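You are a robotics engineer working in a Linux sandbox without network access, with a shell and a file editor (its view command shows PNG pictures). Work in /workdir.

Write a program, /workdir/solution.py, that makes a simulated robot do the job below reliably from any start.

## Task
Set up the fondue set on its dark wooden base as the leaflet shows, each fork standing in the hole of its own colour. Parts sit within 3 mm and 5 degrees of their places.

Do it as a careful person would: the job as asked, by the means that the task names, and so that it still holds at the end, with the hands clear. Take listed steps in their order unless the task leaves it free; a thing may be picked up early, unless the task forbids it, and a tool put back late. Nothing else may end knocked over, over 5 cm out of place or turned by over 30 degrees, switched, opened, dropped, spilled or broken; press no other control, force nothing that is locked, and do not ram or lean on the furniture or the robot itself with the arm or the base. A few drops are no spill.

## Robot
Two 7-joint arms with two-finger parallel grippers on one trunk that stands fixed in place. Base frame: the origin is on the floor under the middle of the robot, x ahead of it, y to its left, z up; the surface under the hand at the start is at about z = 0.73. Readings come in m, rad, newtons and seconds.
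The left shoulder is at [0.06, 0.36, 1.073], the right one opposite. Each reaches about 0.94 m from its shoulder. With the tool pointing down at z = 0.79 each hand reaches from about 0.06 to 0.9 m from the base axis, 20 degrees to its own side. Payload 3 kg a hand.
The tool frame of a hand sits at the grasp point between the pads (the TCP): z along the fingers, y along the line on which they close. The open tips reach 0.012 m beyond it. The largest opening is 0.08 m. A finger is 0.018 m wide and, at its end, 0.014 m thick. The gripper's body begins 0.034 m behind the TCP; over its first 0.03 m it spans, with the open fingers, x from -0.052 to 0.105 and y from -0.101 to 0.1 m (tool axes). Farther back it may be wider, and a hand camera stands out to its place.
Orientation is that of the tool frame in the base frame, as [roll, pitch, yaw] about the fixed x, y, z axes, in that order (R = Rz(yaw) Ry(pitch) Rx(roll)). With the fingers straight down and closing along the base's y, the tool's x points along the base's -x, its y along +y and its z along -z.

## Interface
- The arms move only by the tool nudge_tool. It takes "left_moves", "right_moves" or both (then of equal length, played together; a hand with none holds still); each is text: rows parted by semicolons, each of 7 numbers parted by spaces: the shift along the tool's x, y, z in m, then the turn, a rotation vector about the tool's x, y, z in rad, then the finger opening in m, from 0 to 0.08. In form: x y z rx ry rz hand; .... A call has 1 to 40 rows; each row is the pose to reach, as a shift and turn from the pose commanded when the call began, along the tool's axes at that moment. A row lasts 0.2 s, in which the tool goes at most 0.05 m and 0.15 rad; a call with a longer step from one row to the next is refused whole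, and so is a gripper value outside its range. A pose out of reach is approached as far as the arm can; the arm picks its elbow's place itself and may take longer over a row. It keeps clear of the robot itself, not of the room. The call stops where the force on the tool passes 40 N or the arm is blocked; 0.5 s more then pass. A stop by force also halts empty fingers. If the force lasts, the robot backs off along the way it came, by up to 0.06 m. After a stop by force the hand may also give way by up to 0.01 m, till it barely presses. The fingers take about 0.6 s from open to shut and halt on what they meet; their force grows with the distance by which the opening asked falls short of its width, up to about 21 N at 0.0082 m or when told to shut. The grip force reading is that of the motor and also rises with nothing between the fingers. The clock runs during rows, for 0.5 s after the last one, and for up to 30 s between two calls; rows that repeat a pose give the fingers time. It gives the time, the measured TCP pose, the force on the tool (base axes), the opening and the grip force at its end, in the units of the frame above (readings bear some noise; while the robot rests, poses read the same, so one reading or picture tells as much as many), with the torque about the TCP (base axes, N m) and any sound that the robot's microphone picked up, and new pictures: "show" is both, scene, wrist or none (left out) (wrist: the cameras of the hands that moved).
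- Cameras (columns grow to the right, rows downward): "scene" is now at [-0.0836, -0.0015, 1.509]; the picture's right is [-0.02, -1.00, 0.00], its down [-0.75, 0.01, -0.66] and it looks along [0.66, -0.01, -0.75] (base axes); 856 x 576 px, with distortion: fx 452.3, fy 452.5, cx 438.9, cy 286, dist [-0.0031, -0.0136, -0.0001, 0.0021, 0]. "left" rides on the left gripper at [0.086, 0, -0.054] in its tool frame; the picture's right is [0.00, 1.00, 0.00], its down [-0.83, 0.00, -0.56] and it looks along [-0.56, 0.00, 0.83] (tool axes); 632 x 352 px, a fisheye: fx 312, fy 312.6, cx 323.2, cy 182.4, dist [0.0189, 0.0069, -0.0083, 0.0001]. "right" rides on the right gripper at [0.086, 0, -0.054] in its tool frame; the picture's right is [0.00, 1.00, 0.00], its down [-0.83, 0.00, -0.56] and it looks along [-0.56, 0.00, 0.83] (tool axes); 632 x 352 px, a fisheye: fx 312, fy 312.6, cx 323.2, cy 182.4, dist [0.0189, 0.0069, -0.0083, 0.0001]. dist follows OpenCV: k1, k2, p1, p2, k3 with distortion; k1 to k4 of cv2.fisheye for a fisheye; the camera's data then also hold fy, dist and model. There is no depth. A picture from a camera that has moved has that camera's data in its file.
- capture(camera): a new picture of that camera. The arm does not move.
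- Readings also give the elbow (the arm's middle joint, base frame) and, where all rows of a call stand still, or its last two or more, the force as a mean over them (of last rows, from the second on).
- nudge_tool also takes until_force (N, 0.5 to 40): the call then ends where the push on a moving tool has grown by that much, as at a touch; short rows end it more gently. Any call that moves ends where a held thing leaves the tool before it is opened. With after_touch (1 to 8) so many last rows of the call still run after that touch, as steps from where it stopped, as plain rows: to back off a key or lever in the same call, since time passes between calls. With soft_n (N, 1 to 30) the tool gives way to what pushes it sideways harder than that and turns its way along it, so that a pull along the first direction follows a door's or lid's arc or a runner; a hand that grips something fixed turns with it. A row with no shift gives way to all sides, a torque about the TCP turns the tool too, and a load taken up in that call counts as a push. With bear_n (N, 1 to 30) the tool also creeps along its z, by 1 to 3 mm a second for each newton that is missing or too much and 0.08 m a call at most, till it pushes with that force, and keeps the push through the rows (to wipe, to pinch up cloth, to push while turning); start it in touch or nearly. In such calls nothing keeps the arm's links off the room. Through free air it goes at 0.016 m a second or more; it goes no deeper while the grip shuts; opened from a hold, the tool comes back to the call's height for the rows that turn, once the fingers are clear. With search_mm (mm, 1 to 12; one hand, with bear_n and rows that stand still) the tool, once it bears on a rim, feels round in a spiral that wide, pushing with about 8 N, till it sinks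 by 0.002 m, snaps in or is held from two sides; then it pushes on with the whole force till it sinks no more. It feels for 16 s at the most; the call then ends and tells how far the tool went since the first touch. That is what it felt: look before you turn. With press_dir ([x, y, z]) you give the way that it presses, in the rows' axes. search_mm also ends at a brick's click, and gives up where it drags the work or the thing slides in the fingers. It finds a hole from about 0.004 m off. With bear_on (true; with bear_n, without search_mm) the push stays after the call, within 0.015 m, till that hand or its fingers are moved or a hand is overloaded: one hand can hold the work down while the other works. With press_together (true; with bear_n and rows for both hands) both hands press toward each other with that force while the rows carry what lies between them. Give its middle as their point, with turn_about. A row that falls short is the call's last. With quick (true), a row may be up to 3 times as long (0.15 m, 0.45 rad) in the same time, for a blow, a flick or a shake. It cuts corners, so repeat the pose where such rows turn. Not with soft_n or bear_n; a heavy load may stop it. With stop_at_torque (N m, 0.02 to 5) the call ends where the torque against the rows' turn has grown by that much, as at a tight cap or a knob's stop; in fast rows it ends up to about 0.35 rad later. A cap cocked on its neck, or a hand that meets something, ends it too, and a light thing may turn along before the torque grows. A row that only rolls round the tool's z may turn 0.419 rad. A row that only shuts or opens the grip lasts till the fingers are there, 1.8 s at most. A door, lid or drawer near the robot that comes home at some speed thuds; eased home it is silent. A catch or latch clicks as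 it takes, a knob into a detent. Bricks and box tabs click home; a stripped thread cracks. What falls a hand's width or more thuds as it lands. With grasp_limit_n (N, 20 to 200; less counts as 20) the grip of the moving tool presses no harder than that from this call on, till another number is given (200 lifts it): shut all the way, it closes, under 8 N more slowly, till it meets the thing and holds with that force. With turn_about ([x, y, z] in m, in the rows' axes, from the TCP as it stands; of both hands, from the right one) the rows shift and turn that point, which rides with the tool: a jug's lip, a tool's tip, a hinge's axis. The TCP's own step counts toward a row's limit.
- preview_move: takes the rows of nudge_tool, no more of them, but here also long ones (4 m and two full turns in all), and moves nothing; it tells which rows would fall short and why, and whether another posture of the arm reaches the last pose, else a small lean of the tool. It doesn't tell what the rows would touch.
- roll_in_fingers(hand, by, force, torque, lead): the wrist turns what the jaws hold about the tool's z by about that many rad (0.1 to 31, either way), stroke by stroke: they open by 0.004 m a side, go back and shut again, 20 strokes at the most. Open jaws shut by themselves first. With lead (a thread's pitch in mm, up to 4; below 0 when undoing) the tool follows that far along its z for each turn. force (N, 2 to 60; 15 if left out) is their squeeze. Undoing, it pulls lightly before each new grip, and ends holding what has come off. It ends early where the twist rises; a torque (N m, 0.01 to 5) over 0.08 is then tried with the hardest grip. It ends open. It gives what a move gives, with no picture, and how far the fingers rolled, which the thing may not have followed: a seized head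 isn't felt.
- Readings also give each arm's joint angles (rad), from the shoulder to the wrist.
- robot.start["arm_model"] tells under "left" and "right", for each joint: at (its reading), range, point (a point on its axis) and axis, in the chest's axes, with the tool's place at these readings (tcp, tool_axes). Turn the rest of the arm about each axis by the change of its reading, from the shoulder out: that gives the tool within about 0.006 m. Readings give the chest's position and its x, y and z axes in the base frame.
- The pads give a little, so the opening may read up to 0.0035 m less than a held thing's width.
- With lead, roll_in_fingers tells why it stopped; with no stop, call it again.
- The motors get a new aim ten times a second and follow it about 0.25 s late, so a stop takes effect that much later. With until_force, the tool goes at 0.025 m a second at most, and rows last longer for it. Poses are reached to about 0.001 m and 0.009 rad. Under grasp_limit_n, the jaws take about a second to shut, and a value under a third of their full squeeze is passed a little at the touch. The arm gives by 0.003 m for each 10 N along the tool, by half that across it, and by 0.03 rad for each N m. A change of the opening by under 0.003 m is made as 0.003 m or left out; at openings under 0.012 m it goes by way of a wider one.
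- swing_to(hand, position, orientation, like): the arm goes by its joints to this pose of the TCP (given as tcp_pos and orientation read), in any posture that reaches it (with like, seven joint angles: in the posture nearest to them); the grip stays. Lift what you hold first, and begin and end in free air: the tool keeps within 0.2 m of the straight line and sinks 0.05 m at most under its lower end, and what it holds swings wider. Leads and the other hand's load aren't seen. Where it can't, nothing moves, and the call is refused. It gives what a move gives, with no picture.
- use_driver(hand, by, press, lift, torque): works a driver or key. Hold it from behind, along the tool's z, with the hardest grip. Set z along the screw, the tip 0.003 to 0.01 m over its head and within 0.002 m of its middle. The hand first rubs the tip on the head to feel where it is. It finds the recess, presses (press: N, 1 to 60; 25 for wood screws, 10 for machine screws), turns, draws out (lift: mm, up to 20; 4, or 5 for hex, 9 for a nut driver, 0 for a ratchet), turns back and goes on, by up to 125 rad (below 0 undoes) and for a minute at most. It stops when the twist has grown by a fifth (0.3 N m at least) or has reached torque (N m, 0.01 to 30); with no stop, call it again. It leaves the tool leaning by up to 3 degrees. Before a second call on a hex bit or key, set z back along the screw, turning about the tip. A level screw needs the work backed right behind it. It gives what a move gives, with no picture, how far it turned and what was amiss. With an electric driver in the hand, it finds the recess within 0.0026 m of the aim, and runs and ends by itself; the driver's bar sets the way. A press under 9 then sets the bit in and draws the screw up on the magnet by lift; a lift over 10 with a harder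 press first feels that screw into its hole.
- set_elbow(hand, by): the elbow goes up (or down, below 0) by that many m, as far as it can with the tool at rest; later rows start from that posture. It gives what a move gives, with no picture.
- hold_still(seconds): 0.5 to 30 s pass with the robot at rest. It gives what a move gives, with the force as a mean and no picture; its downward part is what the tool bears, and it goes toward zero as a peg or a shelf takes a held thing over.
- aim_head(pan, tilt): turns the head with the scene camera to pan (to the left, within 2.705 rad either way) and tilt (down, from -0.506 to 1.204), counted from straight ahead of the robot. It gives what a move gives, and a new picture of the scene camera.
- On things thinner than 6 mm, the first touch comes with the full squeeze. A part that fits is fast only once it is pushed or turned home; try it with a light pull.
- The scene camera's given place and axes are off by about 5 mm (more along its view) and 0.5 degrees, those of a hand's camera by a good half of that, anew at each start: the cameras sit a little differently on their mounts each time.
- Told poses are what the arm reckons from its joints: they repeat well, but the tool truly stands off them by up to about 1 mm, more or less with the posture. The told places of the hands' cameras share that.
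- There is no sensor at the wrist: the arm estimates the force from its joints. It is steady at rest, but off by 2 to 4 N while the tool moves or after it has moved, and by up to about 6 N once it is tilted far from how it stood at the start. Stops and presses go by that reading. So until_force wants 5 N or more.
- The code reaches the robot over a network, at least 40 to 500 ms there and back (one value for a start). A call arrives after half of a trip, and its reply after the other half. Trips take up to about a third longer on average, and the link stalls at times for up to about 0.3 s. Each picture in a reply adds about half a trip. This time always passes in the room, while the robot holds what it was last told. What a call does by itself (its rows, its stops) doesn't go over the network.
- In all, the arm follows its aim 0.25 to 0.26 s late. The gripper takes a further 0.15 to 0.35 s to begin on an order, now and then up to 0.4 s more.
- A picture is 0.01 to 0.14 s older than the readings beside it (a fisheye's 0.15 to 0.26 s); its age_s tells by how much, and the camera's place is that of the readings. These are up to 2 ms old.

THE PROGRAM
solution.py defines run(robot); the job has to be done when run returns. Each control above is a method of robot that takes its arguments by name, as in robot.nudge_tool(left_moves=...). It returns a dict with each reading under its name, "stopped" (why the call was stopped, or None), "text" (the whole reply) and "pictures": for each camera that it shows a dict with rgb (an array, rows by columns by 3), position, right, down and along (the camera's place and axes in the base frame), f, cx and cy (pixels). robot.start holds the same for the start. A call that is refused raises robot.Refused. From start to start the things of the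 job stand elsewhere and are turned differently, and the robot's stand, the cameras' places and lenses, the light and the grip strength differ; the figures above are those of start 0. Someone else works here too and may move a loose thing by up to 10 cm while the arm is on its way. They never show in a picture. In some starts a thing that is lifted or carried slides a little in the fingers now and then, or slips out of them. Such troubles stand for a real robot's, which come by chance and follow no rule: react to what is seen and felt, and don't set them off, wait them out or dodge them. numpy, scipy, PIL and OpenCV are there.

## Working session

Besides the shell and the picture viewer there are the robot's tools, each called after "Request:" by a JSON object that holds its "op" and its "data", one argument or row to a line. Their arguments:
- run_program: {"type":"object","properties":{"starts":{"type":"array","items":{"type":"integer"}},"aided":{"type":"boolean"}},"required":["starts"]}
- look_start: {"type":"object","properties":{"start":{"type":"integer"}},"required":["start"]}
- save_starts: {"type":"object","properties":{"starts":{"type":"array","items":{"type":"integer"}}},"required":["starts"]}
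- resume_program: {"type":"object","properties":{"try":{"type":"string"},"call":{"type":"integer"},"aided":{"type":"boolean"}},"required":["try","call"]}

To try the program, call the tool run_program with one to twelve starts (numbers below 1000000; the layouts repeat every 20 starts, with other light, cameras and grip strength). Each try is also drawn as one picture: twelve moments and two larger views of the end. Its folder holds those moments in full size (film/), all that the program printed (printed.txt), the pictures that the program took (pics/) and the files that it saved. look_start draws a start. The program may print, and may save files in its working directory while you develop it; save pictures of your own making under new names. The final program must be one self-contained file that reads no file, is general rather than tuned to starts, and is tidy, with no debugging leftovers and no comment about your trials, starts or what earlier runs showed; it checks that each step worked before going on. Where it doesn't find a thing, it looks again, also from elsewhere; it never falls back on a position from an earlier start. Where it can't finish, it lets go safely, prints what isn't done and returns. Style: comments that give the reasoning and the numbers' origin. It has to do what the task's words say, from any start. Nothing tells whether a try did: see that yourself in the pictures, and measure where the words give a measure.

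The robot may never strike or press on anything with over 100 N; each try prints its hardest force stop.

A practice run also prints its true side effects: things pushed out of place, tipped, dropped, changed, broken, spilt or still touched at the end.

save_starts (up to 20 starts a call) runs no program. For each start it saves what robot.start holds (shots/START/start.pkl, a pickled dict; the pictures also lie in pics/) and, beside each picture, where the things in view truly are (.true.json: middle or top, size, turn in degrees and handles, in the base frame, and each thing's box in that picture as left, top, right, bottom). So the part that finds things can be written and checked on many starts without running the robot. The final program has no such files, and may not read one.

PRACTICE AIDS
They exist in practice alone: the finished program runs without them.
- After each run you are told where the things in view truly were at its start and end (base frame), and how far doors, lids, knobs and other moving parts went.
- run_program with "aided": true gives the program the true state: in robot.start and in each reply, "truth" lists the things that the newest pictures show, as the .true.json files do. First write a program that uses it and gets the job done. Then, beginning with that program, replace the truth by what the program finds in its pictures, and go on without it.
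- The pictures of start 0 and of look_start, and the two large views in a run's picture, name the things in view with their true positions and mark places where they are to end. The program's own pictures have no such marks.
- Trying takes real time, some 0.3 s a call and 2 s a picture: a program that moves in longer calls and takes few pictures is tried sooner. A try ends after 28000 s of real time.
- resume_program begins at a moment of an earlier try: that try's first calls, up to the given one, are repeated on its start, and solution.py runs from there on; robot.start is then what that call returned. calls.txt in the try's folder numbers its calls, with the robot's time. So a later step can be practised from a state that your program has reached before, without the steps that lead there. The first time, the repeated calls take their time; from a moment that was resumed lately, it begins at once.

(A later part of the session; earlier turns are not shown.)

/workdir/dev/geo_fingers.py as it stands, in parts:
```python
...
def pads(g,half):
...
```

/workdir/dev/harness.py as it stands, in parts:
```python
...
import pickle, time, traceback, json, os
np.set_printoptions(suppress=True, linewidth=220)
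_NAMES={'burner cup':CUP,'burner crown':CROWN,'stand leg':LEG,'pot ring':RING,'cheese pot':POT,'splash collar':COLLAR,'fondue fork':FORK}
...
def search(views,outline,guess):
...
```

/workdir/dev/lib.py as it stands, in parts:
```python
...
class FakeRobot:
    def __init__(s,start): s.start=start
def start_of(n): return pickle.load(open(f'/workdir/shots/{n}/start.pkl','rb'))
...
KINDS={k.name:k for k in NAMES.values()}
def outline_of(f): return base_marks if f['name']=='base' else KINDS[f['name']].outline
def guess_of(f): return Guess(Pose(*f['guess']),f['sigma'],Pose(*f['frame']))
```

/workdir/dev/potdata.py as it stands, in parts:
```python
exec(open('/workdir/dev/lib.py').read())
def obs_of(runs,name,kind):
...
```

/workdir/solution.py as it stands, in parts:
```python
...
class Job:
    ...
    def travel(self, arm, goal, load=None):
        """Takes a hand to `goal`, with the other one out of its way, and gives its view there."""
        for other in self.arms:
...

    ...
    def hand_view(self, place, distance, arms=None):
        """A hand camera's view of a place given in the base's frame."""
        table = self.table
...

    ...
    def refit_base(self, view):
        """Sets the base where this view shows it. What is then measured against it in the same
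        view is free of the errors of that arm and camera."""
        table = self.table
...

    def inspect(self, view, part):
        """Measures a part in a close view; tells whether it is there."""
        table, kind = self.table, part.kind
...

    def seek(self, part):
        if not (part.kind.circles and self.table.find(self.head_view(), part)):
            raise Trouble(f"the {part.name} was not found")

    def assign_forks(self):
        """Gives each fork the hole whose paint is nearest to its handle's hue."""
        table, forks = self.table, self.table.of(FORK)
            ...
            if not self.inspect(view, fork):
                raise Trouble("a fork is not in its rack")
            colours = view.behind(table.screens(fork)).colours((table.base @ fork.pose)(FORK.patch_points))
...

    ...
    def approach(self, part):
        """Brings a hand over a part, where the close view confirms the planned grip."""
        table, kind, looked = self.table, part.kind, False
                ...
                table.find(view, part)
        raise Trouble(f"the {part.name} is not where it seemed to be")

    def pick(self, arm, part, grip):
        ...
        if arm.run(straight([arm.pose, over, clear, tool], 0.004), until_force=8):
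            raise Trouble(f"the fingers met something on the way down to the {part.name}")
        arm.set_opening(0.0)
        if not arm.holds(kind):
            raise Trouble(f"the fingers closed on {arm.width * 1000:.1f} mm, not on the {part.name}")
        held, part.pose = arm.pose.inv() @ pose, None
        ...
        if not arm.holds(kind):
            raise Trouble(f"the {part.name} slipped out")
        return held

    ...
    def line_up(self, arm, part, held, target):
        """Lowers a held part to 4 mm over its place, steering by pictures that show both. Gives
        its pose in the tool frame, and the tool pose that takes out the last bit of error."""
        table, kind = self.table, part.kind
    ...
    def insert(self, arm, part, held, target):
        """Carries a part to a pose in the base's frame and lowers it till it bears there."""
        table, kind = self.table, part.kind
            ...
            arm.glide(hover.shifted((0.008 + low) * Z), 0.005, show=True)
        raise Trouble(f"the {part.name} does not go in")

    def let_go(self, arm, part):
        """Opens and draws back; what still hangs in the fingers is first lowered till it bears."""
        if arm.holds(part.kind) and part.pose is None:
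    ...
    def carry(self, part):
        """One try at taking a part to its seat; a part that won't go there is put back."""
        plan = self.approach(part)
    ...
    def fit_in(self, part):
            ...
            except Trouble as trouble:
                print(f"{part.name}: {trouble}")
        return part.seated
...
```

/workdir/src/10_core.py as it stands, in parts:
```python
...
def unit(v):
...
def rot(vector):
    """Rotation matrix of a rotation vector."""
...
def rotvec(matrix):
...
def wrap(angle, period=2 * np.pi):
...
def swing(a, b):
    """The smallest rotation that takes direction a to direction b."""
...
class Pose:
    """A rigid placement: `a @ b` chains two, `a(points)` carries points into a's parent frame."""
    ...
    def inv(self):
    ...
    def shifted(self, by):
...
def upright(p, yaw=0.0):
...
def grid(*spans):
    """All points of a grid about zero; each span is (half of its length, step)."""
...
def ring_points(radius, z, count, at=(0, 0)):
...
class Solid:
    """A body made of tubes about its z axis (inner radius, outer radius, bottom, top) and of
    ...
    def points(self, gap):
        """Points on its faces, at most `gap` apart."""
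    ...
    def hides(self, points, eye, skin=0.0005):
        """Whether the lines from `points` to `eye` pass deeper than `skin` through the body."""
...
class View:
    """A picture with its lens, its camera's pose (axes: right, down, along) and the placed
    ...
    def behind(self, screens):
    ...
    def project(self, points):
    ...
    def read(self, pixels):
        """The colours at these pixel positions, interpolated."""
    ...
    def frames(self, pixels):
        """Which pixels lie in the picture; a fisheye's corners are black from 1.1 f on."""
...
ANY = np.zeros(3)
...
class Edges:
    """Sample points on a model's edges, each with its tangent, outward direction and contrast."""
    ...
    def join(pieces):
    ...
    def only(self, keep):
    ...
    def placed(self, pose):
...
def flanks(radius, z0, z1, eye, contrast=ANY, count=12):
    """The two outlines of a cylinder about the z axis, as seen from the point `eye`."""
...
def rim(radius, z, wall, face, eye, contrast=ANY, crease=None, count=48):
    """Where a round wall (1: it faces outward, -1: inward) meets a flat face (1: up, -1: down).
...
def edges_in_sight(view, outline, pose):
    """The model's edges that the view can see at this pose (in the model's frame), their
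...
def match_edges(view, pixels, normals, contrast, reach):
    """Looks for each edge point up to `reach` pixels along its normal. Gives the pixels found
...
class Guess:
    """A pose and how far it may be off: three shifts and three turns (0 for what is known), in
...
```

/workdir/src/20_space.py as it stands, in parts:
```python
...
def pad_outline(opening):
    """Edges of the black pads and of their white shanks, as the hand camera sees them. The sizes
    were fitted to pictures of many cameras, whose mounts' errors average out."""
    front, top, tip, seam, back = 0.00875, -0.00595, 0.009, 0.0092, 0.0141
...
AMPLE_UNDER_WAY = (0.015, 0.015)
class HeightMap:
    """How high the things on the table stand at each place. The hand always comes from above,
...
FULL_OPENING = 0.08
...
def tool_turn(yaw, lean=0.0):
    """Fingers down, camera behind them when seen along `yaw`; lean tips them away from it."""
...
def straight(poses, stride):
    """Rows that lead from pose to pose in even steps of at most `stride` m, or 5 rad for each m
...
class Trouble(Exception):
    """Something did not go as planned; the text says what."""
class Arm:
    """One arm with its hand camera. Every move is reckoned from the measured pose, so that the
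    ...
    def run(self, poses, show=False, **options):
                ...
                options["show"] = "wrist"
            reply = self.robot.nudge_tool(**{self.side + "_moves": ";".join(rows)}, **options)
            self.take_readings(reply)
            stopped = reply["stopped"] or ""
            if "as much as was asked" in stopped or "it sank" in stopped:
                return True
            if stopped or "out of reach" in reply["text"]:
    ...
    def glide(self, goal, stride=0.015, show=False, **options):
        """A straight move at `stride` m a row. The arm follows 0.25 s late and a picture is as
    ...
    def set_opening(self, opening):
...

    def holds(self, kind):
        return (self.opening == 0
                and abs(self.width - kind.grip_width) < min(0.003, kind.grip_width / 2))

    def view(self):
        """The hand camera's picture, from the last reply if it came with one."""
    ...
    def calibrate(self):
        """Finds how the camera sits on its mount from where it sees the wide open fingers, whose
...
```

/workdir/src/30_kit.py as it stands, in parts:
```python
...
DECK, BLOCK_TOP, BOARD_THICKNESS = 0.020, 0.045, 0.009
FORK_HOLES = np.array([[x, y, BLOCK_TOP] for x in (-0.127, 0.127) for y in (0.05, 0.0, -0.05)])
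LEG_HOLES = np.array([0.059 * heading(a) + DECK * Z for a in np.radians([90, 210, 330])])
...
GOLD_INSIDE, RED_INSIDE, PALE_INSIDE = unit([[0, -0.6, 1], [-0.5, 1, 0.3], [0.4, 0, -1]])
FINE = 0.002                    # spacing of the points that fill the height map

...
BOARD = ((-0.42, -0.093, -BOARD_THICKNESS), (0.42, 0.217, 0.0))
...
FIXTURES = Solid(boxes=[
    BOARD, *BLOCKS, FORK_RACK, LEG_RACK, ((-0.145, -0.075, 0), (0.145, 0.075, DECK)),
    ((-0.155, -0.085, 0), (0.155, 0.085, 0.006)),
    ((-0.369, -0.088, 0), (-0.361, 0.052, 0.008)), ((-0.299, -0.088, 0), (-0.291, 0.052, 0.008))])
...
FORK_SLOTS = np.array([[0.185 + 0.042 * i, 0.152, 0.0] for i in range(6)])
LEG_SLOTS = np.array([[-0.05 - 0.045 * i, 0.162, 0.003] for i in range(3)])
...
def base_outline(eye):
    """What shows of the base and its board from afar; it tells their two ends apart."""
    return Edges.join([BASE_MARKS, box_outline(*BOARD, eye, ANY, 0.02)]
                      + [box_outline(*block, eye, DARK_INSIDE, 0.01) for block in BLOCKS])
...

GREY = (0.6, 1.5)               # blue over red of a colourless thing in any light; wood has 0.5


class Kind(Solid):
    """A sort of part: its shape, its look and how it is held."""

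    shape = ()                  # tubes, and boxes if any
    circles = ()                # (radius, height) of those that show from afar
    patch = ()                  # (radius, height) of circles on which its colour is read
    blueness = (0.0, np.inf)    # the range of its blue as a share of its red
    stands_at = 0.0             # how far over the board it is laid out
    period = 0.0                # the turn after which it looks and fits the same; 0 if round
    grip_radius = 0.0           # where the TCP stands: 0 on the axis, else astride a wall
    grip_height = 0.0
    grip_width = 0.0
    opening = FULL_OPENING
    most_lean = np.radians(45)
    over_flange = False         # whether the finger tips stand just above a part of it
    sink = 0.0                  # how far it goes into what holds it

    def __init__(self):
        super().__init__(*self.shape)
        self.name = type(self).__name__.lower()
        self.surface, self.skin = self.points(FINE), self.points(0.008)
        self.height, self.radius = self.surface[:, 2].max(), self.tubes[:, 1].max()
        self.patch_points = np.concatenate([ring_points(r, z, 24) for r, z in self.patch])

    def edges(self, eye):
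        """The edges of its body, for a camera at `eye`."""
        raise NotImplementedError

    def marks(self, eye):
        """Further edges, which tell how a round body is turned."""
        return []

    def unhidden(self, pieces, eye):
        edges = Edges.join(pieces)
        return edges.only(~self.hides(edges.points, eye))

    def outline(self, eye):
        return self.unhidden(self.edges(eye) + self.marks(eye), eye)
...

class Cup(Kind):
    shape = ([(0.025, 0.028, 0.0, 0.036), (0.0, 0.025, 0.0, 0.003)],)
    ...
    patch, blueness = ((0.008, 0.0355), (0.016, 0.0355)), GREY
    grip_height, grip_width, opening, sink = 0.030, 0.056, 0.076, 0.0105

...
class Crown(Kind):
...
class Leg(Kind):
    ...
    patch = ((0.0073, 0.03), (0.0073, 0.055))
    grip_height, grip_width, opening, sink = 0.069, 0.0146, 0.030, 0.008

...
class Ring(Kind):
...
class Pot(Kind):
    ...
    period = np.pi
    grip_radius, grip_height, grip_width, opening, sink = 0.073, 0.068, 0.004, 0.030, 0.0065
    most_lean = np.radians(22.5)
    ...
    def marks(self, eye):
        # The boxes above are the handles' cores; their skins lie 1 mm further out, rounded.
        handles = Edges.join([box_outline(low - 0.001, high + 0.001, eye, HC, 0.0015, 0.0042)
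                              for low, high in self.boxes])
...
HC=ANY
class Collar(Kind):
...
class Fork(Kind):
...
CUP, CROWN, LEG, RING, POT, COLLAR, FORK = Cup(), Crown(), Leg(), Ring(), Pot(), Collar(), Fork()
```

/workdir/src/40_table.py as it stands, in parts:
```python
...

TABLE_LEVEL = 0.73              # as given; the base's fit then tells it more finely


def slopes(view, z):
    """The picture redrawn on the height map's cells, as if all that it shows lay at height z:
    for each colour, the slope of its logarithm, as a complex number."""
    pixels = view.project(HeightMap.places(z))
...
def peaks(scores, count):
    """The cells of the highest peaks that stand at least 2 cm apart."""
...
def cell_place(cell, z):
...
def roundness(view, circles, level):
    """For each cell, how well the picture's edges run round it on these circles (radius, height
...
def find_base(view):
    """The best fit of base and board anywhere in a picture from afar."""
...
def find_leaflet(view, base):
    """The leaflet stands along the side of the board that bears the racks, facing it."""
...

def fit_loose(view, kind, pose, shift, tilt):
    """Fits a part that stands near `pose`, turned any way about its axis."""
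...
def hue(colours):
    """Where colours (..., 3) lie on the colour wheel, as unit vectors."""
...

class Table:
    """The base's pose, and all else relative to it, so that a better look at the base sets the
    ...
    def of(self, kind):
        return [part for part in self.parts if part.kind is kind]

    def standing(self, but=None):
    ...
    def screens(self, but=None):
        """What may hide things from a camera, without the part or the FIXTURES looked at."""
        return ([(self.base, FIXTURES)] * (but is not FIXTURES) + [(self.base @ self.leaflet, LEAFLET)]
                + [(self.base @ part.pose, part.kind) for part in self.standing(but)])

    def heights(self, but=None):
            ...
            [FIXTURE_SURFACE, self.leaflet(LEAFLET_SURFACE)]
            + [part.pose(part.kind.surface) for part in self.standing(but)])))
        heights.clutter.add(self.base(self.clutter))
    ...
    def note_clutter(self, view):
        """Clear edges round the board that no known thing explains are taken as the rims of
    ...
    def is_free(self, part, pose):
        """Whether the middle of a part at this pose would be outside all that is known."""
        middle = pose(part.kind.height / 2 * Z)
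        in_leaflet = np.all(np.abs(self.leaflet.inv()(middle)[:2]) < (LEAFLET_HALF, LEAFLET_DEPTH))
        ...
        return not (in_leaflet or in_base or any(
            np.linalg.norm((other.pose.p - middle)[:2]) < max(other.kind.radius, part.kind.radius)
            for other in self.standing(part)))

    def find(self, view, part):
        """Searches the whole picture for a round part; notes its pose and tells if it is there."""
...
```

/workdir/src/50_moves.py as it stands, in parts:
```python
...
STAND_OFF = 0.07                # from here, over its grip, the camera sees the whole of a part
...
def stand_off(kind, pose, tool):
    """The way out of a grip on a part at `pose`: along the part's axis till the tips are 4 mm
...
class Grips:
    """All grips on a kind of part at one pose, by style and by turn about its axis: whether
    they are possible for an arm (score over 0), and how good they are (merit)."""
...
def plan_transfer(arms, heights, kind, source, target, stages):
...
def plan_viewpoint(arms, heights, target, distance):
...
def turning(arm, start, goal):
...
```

```bash
cd /workdir && python dev/t_plan.py "range(20)"
```

```text
0 [ 677. -100.] cup R1.0/15/11 cro R1.0/8/6 leg R1.0/8/4 leg R1.0/8/4 leg R1.0/8/4 rin R1.0/0/12 pot L1.0/0/12 col R1.0/8/19 for R0.3/0/21 for R0.3/0/7 for L1.0/30/7 for L1.0/0/7 for L0.7/0/7 for L1.0/0/7 4s
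1 [ 727. -200.] cup R1.0/8/15 cro R1.0/8/6 leg R1.0/8/6 leg R1.0/8/4 leg R1.0/8/4 rin R1.0/8/12 pot R0.7/23/12 col R1.0/8/19 for R0.3/0/21 for R0.3/0/7 for R0.9/0/7 for R1.0/8/7 for R0.7/0/7 for R1.0/0/7 4s
2 [ 727. -150.] cup R0.7/15/15 cro R1.0/30/11 leg R1.0/0/6 leg R1.0/8/4 leg R1.0/8/4 rin R1.0/0/12 pot R1.0/15/12 col R1.0/8/19 for R0.3/0/21 for R0.3/0/7 for R0.9/15/7 for R1.0/15/7 for R0.7/0/7 for R1.0/0/7 4s
3 [ 677. -150.] cup R0.7/15/14 cro R1.0/15/6 leg R1.0/8/4 leg R1.0/8/4 leg R1.0/8/4 rin R1.0/0/12 pot L1.0/0/12 col R1.0/8/19 for R0.3/0/21 for R0.3/0/7 for R1.0/8/7 for R1.0/0/7 for R0.7/0/7 for R1.0/0/7 4s
4 [573.  50.] cup L1.0/8/4 crown NONE leg L1.0/0/4 leg L1.0/0/4 leg L1.0/0/4 rin L0.9/15/12 pot L1.0/0/12 col L1.0/0/19 for R0.3/8/17 for R0.3/0/21 for R0.3/0/7 for R0.7/0/7 for R1.0/0/7 for R1.0/0/7 4s
5 [ 677. -100.] cup R0.7/0/9 cro R1.0/8/6 leg R1.0/8/4 leg R1.0/8/4 leg R1.0/8/4 rin R1.0/0/12 pot L1.0/0/12 col R1.0/8/19 for R0.3/0/21 for R0.3/0/7 for L1.0/30/7 for L1.0/0/7 for L0.7/0/7 for L1.0/0/7 4s
6 [ 677. -200.] cup R0.3/8/21 cro R1.0/8/6 leg R1.0/8/6 leg R1.0/8/4 leg R1.0/8/4 rin R1.0/0/12 pot R1.0/0/12 col R1.0/8/19 for R0.3/0/21 for R0.3/0/7 for R1.0/0/7 for R1.0/0/7 for R0.7/0/7 for R1.0/0/7 4s
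7 [ 677. -150.] cup L1.0/30/12 cro R1.0/8/6 leg R1.0/8/6 leg R1.0/8/4 leg R1.0/8/4 rin R1.0/0/12 pot L1.0/0/12 col R1.0/8/19 for R0.3/0/21 for R0.3/0/7 for R1.0/8/7 for R1.0/0/7 for R0.7/0/7 for R1.0/0/7 4s
8 [ 777. -100.] cup R1.0/15/8 cro R0.9/0/16 leg R1.0/15/4 leg R1.0/8/4 leg R1.0/0/4 rin R0.2/15/12 pot L1.0/23/12 col R1.0/0/19 for R0.2/23/21 for R0.3/0/7 for* L0.3/0/5 for R0.3/0/7 for L1.0/30/7 for L0.6/8/7 for L1.0/0/7 4s
9 [ 727. -150.] cup R1.0/30/8 cro R1.0/8/6 leg R1.0/0/6 leg R1.0/8/4 leg R1.0/8/4 rin R1.0/0/12 pot L1.0/15/12 col R1.0/8/19 for R0.3/0/21 for R0.3/0/7 for R0.9/15/7 for R1.0/15/7 for R0.7/0/7 for R1.0/0/7 4s
10 [ 777. -150.] cup R1.0/15/6 cro R1.0/0/6 leg R1.0/8/6 leg R1.0/0/4 leg R1.0/0/4 rin R0.3/23/12 pot R0.3/8/12 col R1.0/0/19 for R0.3/8/21 for R0.3/0/7 for R0.3/23/7 for R0.8/30/7 for R0.7/15/7 for R1.0/0/7 4s
11 [ 677. -100.] cup R0.9/30/9 cro R1.0/8/6 leg R1.0/8/4 leg R1.0/8/4 leg R1.0/8/4 rin R1.0/0/12 pot L1.0/8/12 col R1.0/8/19 for R0.3/0/21 for R0.3/0/7 for L1.0/30/7 for L1.0/0/7 for L0.7/0/7 for L1.0/0/7 4s
12 [677. -50.] cup R1.0/23/15 cro R1.0/15/6 leg L1.0/8/6 leg R1.0/8/4 leg R1.0/8/4 rin R1.0/0/12 pot L1.0/0/12 col R1.0/8/19 for R0.2/15/21 for R0.3/0/7 for L1.0/15/9 for L1.0/0/7 for L0.7/0/7 for L1.0/0/7 4s
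13 [677. -50.] cup R0.7/15/16 cro R1.0/30/6 leg L1.0/8/6 leg L1.0/15/4 leg L1.0/8/4 rin R1.0/0/12 pot L1.0/0/12 col R1.0/8/19 for R0.2/15/21 for R0.3/0/7 for L1.0/15/9 for L1.0/0/7 for L0.7/0/7 for L1.0/0/7 4s
14 [ 727. -100.] cup R1.0/0/4 cro R1.0/23/6 leg R1.0/8/4 leg R1.0/0/4 leg R1.0/8/4 rin R1.0/0/12 pot L1.0/0/12 col R1.0/8/19 for R0.3/15/21 for R0.3/0/7 for L0.9/45/7 for R1.0/23/7 for L0.7/0/7 for L1.0/0/7 4s
15 [727. -50.] cup R1.0/30/9 cro R1.0/0/6 leg R1.0/8/6 leg R1.0/8/4 leg R1.0/0/4 rin R1.0/0/12 pot L1.0/23/12 col R1.0/8/19 for R0.2/30/21 for R0.3/0/7 for L1.0/30/7 for L1.0/8/7 for L0.7/0/7 for L1.0/0/7 4s
16 [777. -50.] cup R1.0/23/10 cro R1.0/8/6 leg R1.0/23/4 leg R1.0/8/4 leg R1.0/0/4 rin R0.2/15/12 pot L1.0/0/12 col R1.0/0/19 for* L0.3/38/10 for R1.0/15/7 for R0.3/8/7 for L0.7/38/7 for L1.0/23/7 for L0.7/8/7 for L1.0/0/7 4s
17 [ 677. -100.] cup R0.9/0/4 cro R1.0/30/9 leg R1.0/8/6 leg R1.0/8/4 leg R1.0/8/4 rin R1.0/0/12 pot L1.0/0/12 col R1.0/8/19 for R0.3/0/21 for R0.3/0/7 for L1.0/30/7 for L1.0/0/7 for L0.7/0/7 for L1.0/0/7 4s
18 [677. -50.] cup R1.0/8/12 cro R1.0/0/6 leg R1.0/8/6 leg R1.0/8/4 leg R1.0/8/4 rin R1.0/0/12 pot L1.0/0/12 col R1.0/8/19 for R0.2/15/21 for R0.3/0/7 for L1.0/15/9 for L1.0/0/7 for L0.7/0/7 for L1.0/0/7 4s
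19 [ 677. -100.] cup R0.3/15/7 cro L1.0/8/6 leg L1.0/8/6 leg R1.0/8/4 leg R1.0/8/4 rin R1.0/0/12 pot L1.0/0/12 col R1.0/8/19 for R0.3/0/21 for R0.3/0/7 for L1.0/30/7 for L1.0/0/7 for L0.7/0/7 for L1.0/0/7 4s
```

```bash
cd /workdir && cp -r src src_ctx5 && python - <<'EOF'
import re
s=open('src/30_kit.py').read()
head=s[:s.index('GREY = (0.6')]
new='''GREY = (0.6, 1.5)               # blue over red of a colourless thing in any light; wood has 0.5


class Part(Solid):
    """One part of the set: its shape, its look and how it is held. Its seat and its likeliest
    pose are in the base's frame; it has no pose while it is held or before it is first found."""

    shape = ()                  # tubes, and boxes if any
    circles = ()                # (radius, height) of those that show from afar; a rod has none
    patch = ()                  # (radius, height) of circles on which its colour is read
    blueness = (0.0, np.inf)    # the range of its blue as a share of its red
    stands_at = 0.0             # how far over the board it is laid out
    period = 0.0                # the turn after which it looks and fits the same; 0 if round
    grip_radius = 0.0           # where the TCP stands: 0 on the axis, else astride a wall
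    grip_height = 0.0
    grip_width = 0.0
    opening = FULL_OPENING
    most_lean = np.radians(45)
    over_flange = False         # whether the finger tips stand just above a part of it
    sink = 0.0                  # how far it goes into what holds it

    def __init__(self, pose=None):
        super().__init__(*self.shape)
        self.name = type(self).__name__.lower()
        self.surface, self.skin = self.points(FINE), self.points(0.008)
        self.height, self.radius = self.surface[:, 2].max(), self.tubes[:, 1].max()
        self.middle = self.height / 2 * Z
        self.patch_points = np.concatenate([ring_points(r, z, 24) for r, z in self.patch])
        self.pose, self.lost = pose, pose is None
        self.seat, self.rests_in = None, None

    # Its look

    def edges(self, eye):
        """The edges of its body, for a camera at `eye`."""
        raise NotImplementedError

    def marks(self, eye):
        """Further edges, which tell how a round body is turned."""
        return []

    def unhidden(self, pieces, eye):
        edges = Edges.join(pieces)
        return edges.only(~self.hides(edges.points, eye))

    def outline(self, eye):
        return self.unhidden(self.edges(eye) + self.marks(eye), eye)

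    def marks_found(self, view, pose):
        """How many points of its marks lie on edges of the picture, and how many are in sight."""
        edges, normals, _ = edges_in_sight(view, lambda eye: self.unhidden(self.marks(eye), eye), pose)
        pixels = view.project(pose(edges.points))
        found, weight = match_edges(view, pixels, normals, edges.contrast, 1.5)
        return np.sum(weight * (np.abs(np.sum((found - pixels) * normals, 1)) < 1)), len(weight)

    def colour_in(self, view, pose):
        colours = view.colours(pose(self.patch_points))
        return np.median(colours, 0) + 1 if len(colours) else None

    def has_colour(self, colour):
        return self.blueness[0] < colour[2] / colour[0] < self.blueness[1]

    def shows(self, view, fit):
        """Whether a fit is one of this part, by its edges and by its colour."""
        colour = self.colour_in(view, fit.pose)
        return fit.support > 0.45 and fit.in_view > 0.25 and (colour is None or self.has_colour(colour))

    # Its grips

    def grips(self):
        """Tool poses in the part's frame; turned about the part's axis they give all others."""
        grips = []
        for lean in np.radians(np.arange(-45, 46, 7.5)):
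            # A leaning finger's corner reaches lower than its tip.
            rise = (0.009 * abs(np.sin(lean)) + 0.012 * (np.cos(lean) - 1)) * self.over_flange
            grips += [Pose((0, y, self.grip_height + rise), tool_turn(0, lean))
                      for y in {self.grip_radius, -self.grip_radius}
                      if abs(lean) < self.most_lean + 1e-6]
        return grips

    def can_grip(self, p, R):
        return np.ones(p.shape[:-1], bool)

    # Its seat

    @property
    def aim(self):
        """The seat, moved most of the way to where the part that takes it was seen to stand."""
        below = self.rests_in
        if below is None or below.misfit > 1:
            return self.seat
        return self.seat.shifted(0.7 * (below.pose.p - below.seat.p) * (1, 1, 0))

    @property
    def misfit(self):
        """How far from its seat it was last seen, as a share of the job's 3 mm and 5 degrees."""
        if self.lost or self.pose is None or self.seat is None:
            return np.inf
        off = self.seat.inv() @ self.pose
        turn = wrap(off.yaw, self.period) if self.period else 0
        return max(np.linalg.norm(off(self.middle) - self.middle) / 0.003,
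                   np.hypot(off.tilt, turn) / np.radians(5))


'''
rest=s[s.index('class Cup(Kind)'):]
rest=rest.replace('(Kind)','(Part)').replace('HC=ANY\n','').replace('eye, HC,','eye, ANY,')
rest=rest.replace('= 0.030, 0.056, 0.076, 0.0105','= 0.027, 0.056, 0.076, 0.0105').replace('= 0.069, 0.0146','= 0.065, 0.0146').replace('= 0.073, 0.068,','= 0.073, 0.066,')
rest=rest[:rest.index('class Fork(Part)')]
rest+='''class Fork(Part):
    shape = ([(0.0, 0.0052, 0.0, 0.088), (0.0, 0.002, 0.088, 0.165)],
             [((-0.004, -0.0004, 0.165), (0.004, 0.0004, 0.194))])
    patch = ((0.0053, 0.05), (0.0053, 0.075))
    period = np.pi
    grip_height, grip_width, opening, sink = 0.174, 0.008, 0.022, 0.035
    STEM = Solid(shape[0])
    # The head is a Y of wire. Its two branches show well; the tines are mostly between the pads.
    BRANCHES = [Pose(0.165 * Z, rot(slant * Y)) for slant in (0.29, -0.29)]
    tint = ANY                  # of its handle, once that has been seen

    def edges(self, eye):
        return [flanks(0.0052, 0.003, 0.085, eye, -self.tint, 16),
                rim(0.0051, 0.0, 1, -1, eye, -self.tint, count=32),
                rim(0.0052, 0.0882, 1, 1, eye, -self.tint, count=32),
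                flanks(0.002, 0.1, 0.16, eye, count=10),
                *[flanks(0.0012, 0.005, 0.0095, pose.inv()(eye), count=8).placed(pose)
                  for pose in self.BRANCHES]]

    def unhidden(self, pieces, eye):
        edges = Edges.join(pieces)
        return edges.only(~self.STEM.hides(edges.points, eye))

    def has_colour(self, colour):
        """Its hue must be within 25 degrees of that first seen; the six lie some 30 or more apart."""
        return not self.tint.any() or tint_of(colour) @ self.tint > 0.9

    def can_grip(self, p, R):
        """Across both tines, which keeps it from turning."""
        return np.abs(R[..., 0, 1]) > 0.999
'''
head=head.replace('''FINE = 0.002 ''','''FINE = 0.002 ''')
new=new.replace('''class Part(Solid):''','''def tint_of(colour):
    """A colour's hue, as the direction in which it departs from grey."""
    return unit(colour - np.mean(colour))


class Part(Solid):''',1)
open('src/30_kit.py','w').write(head+new+rest)
EOF
sed -n '/^class Pot/,/^class Collar/p' src/30_kit.py | tail -8
```

```text
    def can_grip(self, p, R):
        """Beside a handle, and with the camera on that side, so that it sees the handle."""
        beside = np.abs(p[..., 0])
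        return (beside > 0.034) & (beside < 0.064) & (R[..., 0, 0] * p[..., 0] < 0)


class Collar(Part):
```

```bash
cd /workdir && python - <<'EOF'
s=open('src/30_kit.py').read()
s=s.replace('= 0.174, 0.008, 0.022, 0.035','= 0.175, 0.008, 0.018, 0.035')
s=s.replace('self.seat, self.rests_in = None, None','self.seat, self.rests_on, self.in_hand = None, [], None')
a=s.index('    @property\n    def aim'); b=s.index('    @property\n    def misfit')
s=s[:a]+'''    @property
    def aim(self):
        """The seat, moved most of the way to where the parts under it were seen to stand."""
        offsets = [below.pose.p - below.seat.p for below in self.rests_on]
        return self.seat.shifted(0.7 * np.mean(offsets, 0) * (1, 1, 0)) if offsets else self.seat

'''+s[b:]
s=s.replace('''    sink = 0.0                  # how far it goes into what holds it
''','''    sink = 0.0                  # how far it goes into what holds it
    sockets = ()                # for a rod, the places where it can stand
''')
s=s.replace('''= 0.065, 0.0146, 0.030, 0.008
''','''= 0.065, 0.0146, 0.030, 0.008
    sockets = (*LEG_SLOTS, *(LEG_HOLES - sink * Z))
''')
s=s.replace('''= 0.175, 0.008, 0.018, 0.035
''','''= 0.175, 0.008, 0.018, 0.035
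    sockets = (*FORK_SLOTS, *(FORK_HOLES - sink * Z))
''')
open('src/30_kit.py','w').write(s)

s=open('src/20_space.py').read()
s=s.replace('''    def holds(self, kind):
        return (self.opening == 0
                and abs(self.width - kind.grip_width) < min(0.003, kind.grip_width / 2))
''','''    def holds(self, part):
        """The pads give, so the opening may read 3.5 mm less than a held thing's width."""
        return self.opening == 0 and self.width > 0.0008 and abs(self.width - part.grip_width) < 0.0035
''')
s=s.replace('''            reply = self.robot.nudge_tool(**{self.side + "_moves": ";".join(rows)}, **options)
''','''            try:
                reply = self.robot.nudge_tool(**{self.side + "_moves": ";".join(rows)}, **options)
            except self.robot.Refused as refusal:
                raise Trouble(f"a move was refused: {refusal}") from refusal
''')
open('src/20_space.py','w').write(s)

s=open('src/40_table.py').read()
a=s.index('def fit_loose'); b=s.index('class Table:')
s=s[:a]+'''def fit_round(view, part, pose, shift, tilt):
    """Fits a round part that stands near `pose`. Its turn is sought all round if the picture
    holds the whole of it; else, where one stray edge could pass for its marks, only nearby."""
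    def guess(pose, sigma):
        # The top is what shows best, so a tilt is counted about that.
        return Guess(pose, sigma, pose @ Pose(part.height * Z))

    def evidence(pose):
        found, in_sight = part.marks_found(view, pose)
        return found - 0.33 * in_sight          # a third would lie on some edge by chance

    fit = search([view], lambda eye: part.unhidden(part.edges(eye), eye),
                 guess(pose, [shift, shift, 0.004, tilt, tilt, 0]))
    if part.period:
        whole = view.frames(view.project(fit.pose(part.skin))).mean() > 0.9
        span = part.period / 2 if whole else 0.1
        # Steps of 1 mm at its rim, which is two or three pixels in a close view.
        turned = max((fit.pose @ upright((0, 0, 0), turn)
                      for turn in np.arange(-span, span, 0.001 / part.radius)), key=evidence)
        fit = search([view], part.outline, guess(turned, [0.002, 0.002, 0.002, 0.03, 0.03, 0.04]))
    return fit


'''+s[b:]
s=s.replace('''        return [part for part in self.parts if part.kind is kind]''','''        return [part for part in self.parts if isinstance(part, kind)]''')
s=s.replace('part.pose, part.kind)','part.pose, part)').replace('part.kind.surface','part.surface').replace('part.kind.height / 2 * Z','part.middle').replace('other.kind.radius, part.kind.radius','other.radius, part.radius')
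a=s.index('    def find(self')
s=s[:a]+'''    def vacant(self, part):
        """The poses in which a rod could stand in a socket that no other part takes up."""
        return [Pose(socket) for socket in part.sockets
                if all(np.linalg.norm(other.pose.p - socket) > 0.01 for other in self.standing(part))]

    def measure(self, view, part, pose):
        """The fit of a part near a pose in the base's frame, or None if it isn't seen there."""
        view, pose = view.behind(self.screens(part)), self.base @ pose
        if part.circles:
            fit = fit_round(view, part, pose, 0.005, 0.1)
        else:
            fit = search([view], part.outline, Guess(pose, IN_SOCKET))
        return fit if part.shows(view, fit) else None

    def find(self, view, part):
        """Searches the whole picture for a part; notes its pose and tells if it is there."""
        poses = [pose for pose in (part.pose,) if pose is not None] + self.vacant(part)
        if part.circles:
            level = self.base.p[2] + part.stands_at
            rounds = [self.base.inv() @ upright(cell_place(cell, level))
                      for cell in peaks(roundness(view, part.circles, level), 8)]
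            poses += [pose for pose in rounds if self.is_free(part, pose)]
        fits = [fit for fit in (self.measure(view, part, pose) for pose in poses) if fit]
        if fits:
            part.pose, part.lost = self.base.inv() @ max(fits, key=lambda fit: fit.support).pose, False
        return bool(fits)
'''
s=s.replace('''TABLE_LEVEL = 0.73              # as given; the base's fit then tells it more finely
''','''TABLE_LEVEL = 0.73              # as given; the base's fit then tells it more finely
# How far things may stand from where they are expected, as (three shifts, three turns).
BASE_FROM_AFAR = (0.008, 0.008, 0.008, 0.004, 0.004, 0.015)
BASE_FROM_NEAR = (0.002, 0.002, 0.0015, 0.004, 0.004, 0.006)
IN_SOCKET = (0.003, 0.003, 0.001, 0.02, 0.02, 0.03)
''')
open('src/40_table.py','w').write(s)

s=open('src/50_moves.py').read()
import re
s=s.replace('All grips on a kind of part at one pose','All grips on a part at one pose')
s=re.sub(r'\bkind\b','part',s)
open('src/50_moves.py','w').write(s)
EOF
cat > src/60_job.py <<'EOF'


# ---------------------------------------------------------------------------------------------
# The job
# ---------------------------------------------------------------------------------------------

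PARK = np.array([0.42, 0.62, 1.12])     # beside the head camera's picture, and over everything
HEAD_AIMS = ((0.0, 0.85), (0.45, 0.85), (-0.45, 0.85), (0.0, 0.6), (0.0, 1.1))      # pan, tilt
# Spots on and round the board, a little closer together than a hand camera sees from 0.3 m.
LOOKOUTS = grid((0.5, 0.25), (0.25, 0.25), (0, 1)).reshape(-1, 3) + (0, 0.1, 0)
ATTEMPTS = 7
# How a part may hang off its last known pose in the tool frame: gripped as it was, or after
# sliding down between the pads and swinging about the line on which they close.
IN_FINGERS = (0.002, 0.001, 0.0015, 0.025, 0.04, 0.03)
SLID = (0.002, 0.001, 0.003, 0.025, 0.08, 0.03)
SLIDE_ROOM = 0.03               # about the pads' length: the most that a part can slide and stay


class Job:
    def __init__(self, robot):
        self.robot = robot
        self.arms = [Arm(robot, side) for side in ("left", "right")]
        self.table = None
        self.head_error = Pose()
        self.base_seen_by = None
        self.steps = []

    # Getting about

    def park(self, arm):
        side = -arm.mirror
        goal = Pose(PARK * (1, side, 1), tool_turn(0.6 * side))
        if np.linalg.norm(arm.pose.p - goal.p) > 0.03:
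            # Until the table has been seen, all is taken as full up to the parking height.
            heights = self.table.heights() if self.table else HeightMap(PARK[2] - 0.03)
            arm.run(plan_route(arm, heights, goal))

    def travel(self, arm, goal, load=None):
        """Takes a hand to `goal`, with the other one out of its way, and gives its view there."""
        for other in self.arms:
            if other is not arm:
                self.park(other)
        arm.run(plan_route(arm, self.table.heights(), goal, load) + [goal] * 2, show=True)
        return arm.view()

    # Looking

    def head_view(self, aim=None):
        for arm in self.arms:
            self.park(arm)
        if aim:
            self.robot.aim_head(pan=aim[0], tilt=aim[1])
            self.robot.hold_still(seconds=0.5)
        view = View(self.robot.capture(camera="scene")["pictures"]["scene"])
        view.pose = view.pose @ self.head_error
        return view

    def hand_view(self, place, distance, arms=None):
        """A hand camera's view of a place given in the base's frame."""
        table = self.table
        return self.travel(*plan_viewpoint(arms or self.arms, table.heights(), table.base(place), distance))

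    def survey(self):
        """Finds the base and all parts, turning the head if the base doesn't show."""
        for arm in self.arms:
            arm.calibrate()
            self.park(arm)
            arm.calibrate()
        for aim in (None, *HEAD_AIMS):
            view = self.head_view(aim)
            fit = find_base(view)
            if fit.support > 0.52 and self.take_stock(view, fit.pose):
                return
        raise Trouble("the base was not found")

    def take_stock(self, view, base):
        """Notes what the head camera shows; tells whether a close look confirms the base."""
        table = self.table = Table(base, find_leaflet(view, base))
        # The racks are fixed to the board. Each rod is looked at before it is taken.
        table.parts = [Leg(Pose(slot)) for slot in LEG_SLOTS] + [Fork(Pose(slot)) for slot in FORK_SLOTS]
        for kind in (Crown, Ring, Collar, Pot, Cup):
            table.parts.append(kind())
            table.find(view, table.parts[-1])
        table.note_clutter(view)
        close = self.hand_view(BLOCK_TOP * Z, 0.25).behind(table.screens(FIXTURES))
        fit = search([close], base_marks, Guess(base, BASE_FROM_AFAR))
        if fit.support > 0.5:
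            self.head_error = view.pose.inv() @ fit.pose @ base.inv() @ view.pose
            table.base = fit.pose
        return fit.support > 0.5

    def refit_base(self, view):
        """Sets the base where this view shows it. What is then measured against it in the same
        view is free of the errors of that arm and camera."""
        table = self.table
        guess = Guess(upright(table.base.p, table.base.yaw), BASE_FROM_NEAR)
        fit = search([view.behind(table.screens(FIXTURES))], base_marks, guess)
        if fit.support > 0.5 and fit.in_view > 0.08:
            table.base, self.base_seen_by = fit.pose, view.arm

    def inspect(self, view, part):
        """Measures a part in a close view; tells whether it is there."""
        if part.seat and np.linalg.norm(part.pose.p - part.seat.p) < 0.02:
            self.refit_base(view)
        fit = self.table.measure(view, part, part.pose)
        part.lost = fit is None
        if fit:
            part.pose = self.table.base.inv() @ fit.pose
        return not part.lost

    def seek(self, part):
        """Looks for a lost part where it was last, from the head, and then all round there."""
        last = part.pose(part.middle) if part.pose else np.mean(BOARD, 0)
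        spots = sorted(LOOKOUTS, key=lambda spot: np.linalg.norm(spot - last))
        for spot in [last, None, *spots]:
            try:
                view = self.head_view() if spot is None else self.hand_view(spot, 0.3)
            except Trouble:
                continue
            if self.table.find(view, part):
                return
        raise Trouble(f"the {part.name} was not found")

    def review(self, parts):
        """Looks at parts that should be in their seats, and measures those that are in sight."""
        if parts:
            view = self.hand_view(np.mean([part.seat(part.middle) for part in parts], 0), 0.3)
            for part in parts:
                self.inspect(view, part)

    def assign_forks(self):
        """Gives each fork the hole whose paint is nearest to its handle's hue."""
        table, forks = self.table, self.table.of(Fork)
        view = self.hand_view(FORK_SLOTS.mean(0) + 0.06 * Z, 0.3)
        for fork in forks:
            for distance in (0.2, 0.25, None):
                if self.inspect(view, fork):
                    colour = fork.colour_in(view.behind(table.screens(fork)), table.base @ fork.pose)
                    if colour is not None:
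                        fork.tint = tint_of(colour)
                        break
                if distance is None:
                    raise Trouble("a fork is not in its rack")
                view = self.hand_view(fork.pose(0.06 * Z), distance)
        view = self.hand_view(BLOCK_TOP * Z, 0.25)
        self.refit_base(view)
        paints = []
        for hole in FORK_HOLES:
            ring = ring_points(0.0095, BLOCK_TOP, 24, hole)
            colours = view.behind(table.screens()).colours(table.base(ring))
            if len(colours) < 8:
                colours = self.hand_view(hole, 0.2).colours(table.base(ring))
            paints.append(tint_of(np.median(colours, 0)))
        _, holes = linear_sum_assignment([[fork.tint @ paint for paint in paints] for fork in forks],
                                         maximize=True)
        for fork, hole in zip(forks, holes):
            fork.seat = Pose(FORK_HOLES[hole] - fork.sink * Z)

    # Handling

    def stages(self, part):
        """Where a rod may be stood on its way, so that another grip can take it on: in its rack,
        or beside its seat."""
        return [self.table.base @ pose for pose in self.table.vacant(part)
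                if pose.p[2] < 0.005 or abs(pose.p[0] - part.seat.p[0]) < 0.001]

    def approach(self, part):
        """Brings a hand over a part, where the close view confirms the planned grip."""
        table, looked = self.table, False
        for _ in range(8):
            if part.lost:
                self.seek(part)
            pose = table.base @ part.pose
            plan = plan_transfer(self.arms, table.heights(part), part, pose, table.base @ part.aim,
                                 self.stages(part))
            arm, goal = plan.arm, stand_off(part, pose, pose @ plan.grip)[-1]
            off = arm.pose.inv() @ goal
            if looked and np.linalg.norm(off.p) < 0.02 and np.linalg.norm(rotvec(off.R)) < 0.2:
                return plan
            if isinstance(part, Collar) and arm is not self.base_seen_by and not looked:
                # In the hand it will hide the base, so this arm measures that beforehand.
                self.refit_base(self.hand_view(0.1 * Z, 0.3, [arm]))
            arm.set_opening(part.opening)
            looked = self.inspect(self.travel(arm, goal), part)
        raise Trouble(f"the {part.name} is not where it seemed to be")

    def pick(self, arm, part, grip):
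        """Takes a part, lifts it clear and makes sure that it hangs well."""
        pose = self.table.base @ part.pose
        tool = pose @ grip
        clear, over = stand_off(part, pose, tool)
        if arm.run(straight([arm.pose, over, clear, tool], 0.004), until_force=8):
            raise Trouble(f"the fingers met something on the way down to the {part.name}")
        arm.set_opening(0.0)
        if not arm.holds(part):
            raise Trouble(f"the fingers closed on {arm.width * 1000:.1f} mm, not on the {part.name}")
        gripped = part.in_hand = arm.pose.inv() @ pose
        part.pose = None
        arm.glide(arm.pose.shifted((part.sink + SLIDE_ROOM) * Z), 0.008, show=True)
        self.see_held(arm, arm.view(), part)
        if np.linalg.norm(part.in_hand.inv().p - gripped.inv().p) > 0.008:
            raise Trouble(f"the {part.name} has slid too far in the fingers to be carried")

    def see_held(self, arm, view, part):
        """Notes where a held part truly hangs. If the picture doesn't tell, the last pose stands:
        every move toward a seat stops at a touch anyway."""
        if not arm.holds(part):
            raise Trouble(f"the {part.name} slipped out")
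        view, pose = view.behind(self.table.screens()), arm.pose @ part.in_hand
        best = search([view], part.outline, Guess(pose, IN_FINGERS, arm.pose))
        # A slide is believed only where it fits clearly better.
        bar = best.merit + 0.05
        for slide in np.arange(0, part.height - part.in_hand.inv().p[2] + 0.008, 0.007):
            fit = search([view], part.outline, Guess(pose.shifted(-slide * Z), SLID, arm.pose))
            if fit.merit > bar and part.shows(view, fit):
                best, bar = fit, fit.merit
        if part.shows(view, best):
            part.in_hand = arm.pose.inv() @ best.pose

    def line_up(self, arm, part, target):
        """Lowers a held part to 4 mm over its place, steering by pictures that show both. Gives
        the tool pose that takes out the last bit of error."""
        for step in range(5):
            view = arm.view()
            self.see_held(arm, view, part)
            pose = arm.pose @ part.in_hand
            self.refit_base(view.behind([(pose, part)]))
            wanted = (self.table.base @ target).shifted((part.sink + (0.004 if step else 0.009)) * Z)
            if not part.period:
                wanted.R = swing(pose.axis, wanted.axis) @ pose.R
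            # The wrist sticks and then jumps by 0.01 rad, so turns under that only add noise.
            square = np.linalg.norm(rotvec(wanted.R.T @ pose.R)) < (0.01 if step < 2 else 0.02)
            if square:
                wanted.R = pose.R
            miss = (wanted.p - pose.p) * (1, 1, 0)
            if np.linalg.norm(miss) < 0.0015:
                wanted.p -= 0.3 * miss          # small shifts come out a third too long
            goal = wanted @ part.in_hand.inv()
            if step == 4 or step > 1 and square and np.linalg.norm(miss) < 0.0006:
                return goal
            # Always arriving from above keeps the joints' play on the same side.
            rows = straight([arm.pose, goal.shifted(0.003 * Z), goal], 0.003)
            if arm.run(rows + [goal] * 2, show=True, until_force=8):
                self.back_off(arm, part, target)
        return arm.pose

    def gap(self, arm, part, target):
        """How far a held part is over a pose in the base's frame."""
        return (arm.pose @ part.in_hand).p[2] - self.table.base(target.p)[2]

    def back_off(self, arm, part, target):
        """After a touch above the rim, which tells that the part hangs lower than it seemed to."""
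        low = max(self.gap(arm, part, target) - part.sink, 0)
        part.in_hand = part.in_hand.shifted(-low * arm.pose.R[2])
        arm.glide(arm.pose.shifted(0.012 * Z), 0.005, show=True)

    def insert(self, arm, part, target):
        """Carries a part to a pose in the base's frame and lowers it till it bears there."""
        over = (self.table.base @ target).shifted((part.sink + SLIDE_ROOM) * Z)
        self.travel(arm, over @ part.in_hand.inv(),
                    part.in_hand(part.skin) - (SLIDE_ROOM - AMPLE_UNDER_WAY[1]) * arm.pose.R[2])
        for feel in (False, False, True):
            hover = self.line_up(arm, part, target)
            bottom = hover.shifted(-(part.sink + 0.012) * Z)
            if not arm.run(straight([arm.pose, hover.shifted(-0.0015 * Z), bottom], 0.0015),
                           until_force=6):
                arm.glide(hover.shifted(0.01 * Z), 0.005)
                raise Trouble(f"nothing is there to bear the {part.name}")
            if feel and self.gap(arm, part, target) > part.sink / 2:
                arm.run([arm.pose] * 5, bear_n=10, search_mm=4, press_dir=list(-arm.pose.R[2]))
                arm.glide(arm.pose.shifted(0.002 * Z))
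            if self.gap(arm, part, target) < part.sink / 2 + 0.001 * feel:
                arm.glide(arm.pose.shifted(0.001 * Z))      # eases the push before letting go
                part.pose = target
                return
            self.back_off(arm, part, target)
        raise Trouble(f"the {part.name} does not go in")

    def let_go(self, arm, part):
        """Opens and draws back; what still hangs in the fingers is first lowered till it bears."""
        if arm.holds(part) and part.pose is None:
            arm.glide(arm.pose.shifted((self.table.base.p[2] - arm.pose.p[2]) * Z), 0.003, until_force=6)
        arm.set_opening(part.opening)
        arm.glide(arm.pose.shifted(STAND_OFF * Z), 0.01, show=True)

    def carry(self, part):
        """One try at taking a part to its seat; a part that won't go there is put back."""
        plan = self.approach(part)
        if part.misfit < part.allowed:
            return
        arm, source, target = plan.arm, part.pose, self.table.base.inv() @ plan.target
        try:
            self.pick(arm, part, plan.grip)
            self.insert(arm, part, target)
        except Trouble:
            if part.pose is None and arm.holds(part):
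                self.insert(arm, part, source)
            raise
        finally:
            hand = self.table.base.inv()(arm.pose.p)
            try:
                self.let_go(arm, part)
            finally:
                part.lost = True
                part.pose = part.pose or min((source, target), key=lambda pose: np.linalg.norm(pose.p - hand))
            self.inspect(arm.view(), part)

    # The leaflet's steps

    def lay_out_steps(self):
        """Gives each part its seat, and lists them in the leaflet's order."""
        table = self.table
        (cup,), (crown,), (ring,), (pot,), (collar,) = map(table.of, (Cup, Crown, Ring, Pot, Collar))
        legs = table.of(Leg)
        for part, z in ((cup, 0.0097), (crown, 0.0395), (ring, 0.0894), (pot, 0.0922), (collar, 0.1645)):
            part.seat = Pose(z * Z)
        for leg, hole in zip(legs, LEG_HOLES[::-1]):
            leg.seat = Pose(hole - leg.sink * Z)
        crown.rests_on, ring.rests_on, pot.rests_on, collar.rests_on = [cup], legs, [ring], [pot]
        self.assign_forks()
        # Block by block; in each the far hole first, as a nearer fork would hide it from the hand.
        forks = sorted(table.of(Fork), key=lambda fork: (fork.seat.p[0], -table.base(fork.seat.p * Y)[0]))
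        self.steps = [cup, crown, *legs, ring, pot, collar, *forks]

    def assemble(self):
        """Works on the first part that is not in its seat until there is none."""
        while True:
            part = next((part for part in self.steps if part.misfit > part.allowed), None)
            if part is None:
                return
            if part.tries == ATTEMPTS:
                raise Trouble(f"the {part.name} did not get to its place")
            part.tries += 1
            try:
                self.carry(part)
            except Trouble as trouble:
                print(f"{part.name}: {trouble}")
                self.review(part.rests_on)
            # A third of the tolerance is kept in hand, until a part has passed or had three tries.
            if part.misfit < part.allowed or part.tries == 3:
                part.allowed = 1.0

    def work(self):
        self.survey()
        for part in self.table.parts:
            if part.lost:
                self.seek(part)
        self.lay_out_steps()
        self.assemble()
        # A last look at what stands in the open, and at putting right what has moved since.
        forks = self.steps[-6:]
        for parts in (forks[:3], forks[3:], self.table.of(Collar)):
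            self.review(parts)
        self.assemble()


def run(robot):
    job = Job(robot)
    try:
        job.work()
    except Trouble as trouble:
        left = [part.name for part in job.steps if part.misfit > 1] or ["all parts"]
        print(f"Not done: {trouble}. Not in place: {', '.join(left)}.")
    for arm in job.arms:
        try:
            job.park(arm)
        except Trouble as trouble:
            print(f"The {arm.side} arm did not get clear: {trouble}")
EOF
python - <<'EOF'
s=open('/workdir/src/30_kit.py').read()
s=s.replace('''self.seat, self.rests_on, self.in_hand = None, [], None
''','''self.in_hand = None                     # while it is held: its pose in the tool frame
        self.seat, self.rests_on = None, []
        self.tries, self.allowed = 0, 0.67      # tries at seating it, and the misfit that will do
''')
open('/workdir/src/30_kit.py','w').write(s)
s=open('/workdir/dev/lib.py').read()
s=s.replace("np.set_printoptions","CUP,CROWN,LEG,RING,POT,COLLAR,FORK=Cup(),Crown(),Leg(),Ring(),Pot(),Collar(),Fork()\nnp.set_printoptions",1)
s=s.replace("def outline_of(f): return base_marks if f['name']=='base' else KINDS[f['name']].outline","""def part_of(f):
    k=type(KINDS[f['name']])()
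    if f.get('tint') is not None: k.tint=f['tint']
    return k
def outline_of(f): return base_marks if f['name']=='base' else part_of(f).outline""")
s=s.replace("def __init__(s,start): s.start=start","def __init__(s,start): s.start=start; s.Refused=KeyError")
open('/workdir/dev/lib.py','w').write(s)
EOF
sed -n 40,50p dev/harness.py | cut -c1-200
```

```text
def _trace(name):
    f=getattr(Job,name)
    def g(s,*a,**k):
        print('%s %s'%(name.upper(),' '.join(x.name for x in a if isinstance(x,Part))),flush=True); r=f(s,*a,**k)
        if name in('carry',):
            p=[x for x in a if isinstance(x,Part)][0]
            if p.pose is not None and p.seat is not None: o=p.seat.inv()@p.pose; print('   => %s off %s tilt %.1f yaw %.1f seated %s'%(p.name,_mm(o(p.kind.height/2*Z)-p.kind.height/2*Z),np.degrees(o.t
        return r
    setattr(Job,name,g)
for _n in('survey','seek','assign_forks','approach','pick','line_up','insert','carry','fit_in','let_go'):
    if hasattr(Job,_n): _trace(_n)
```

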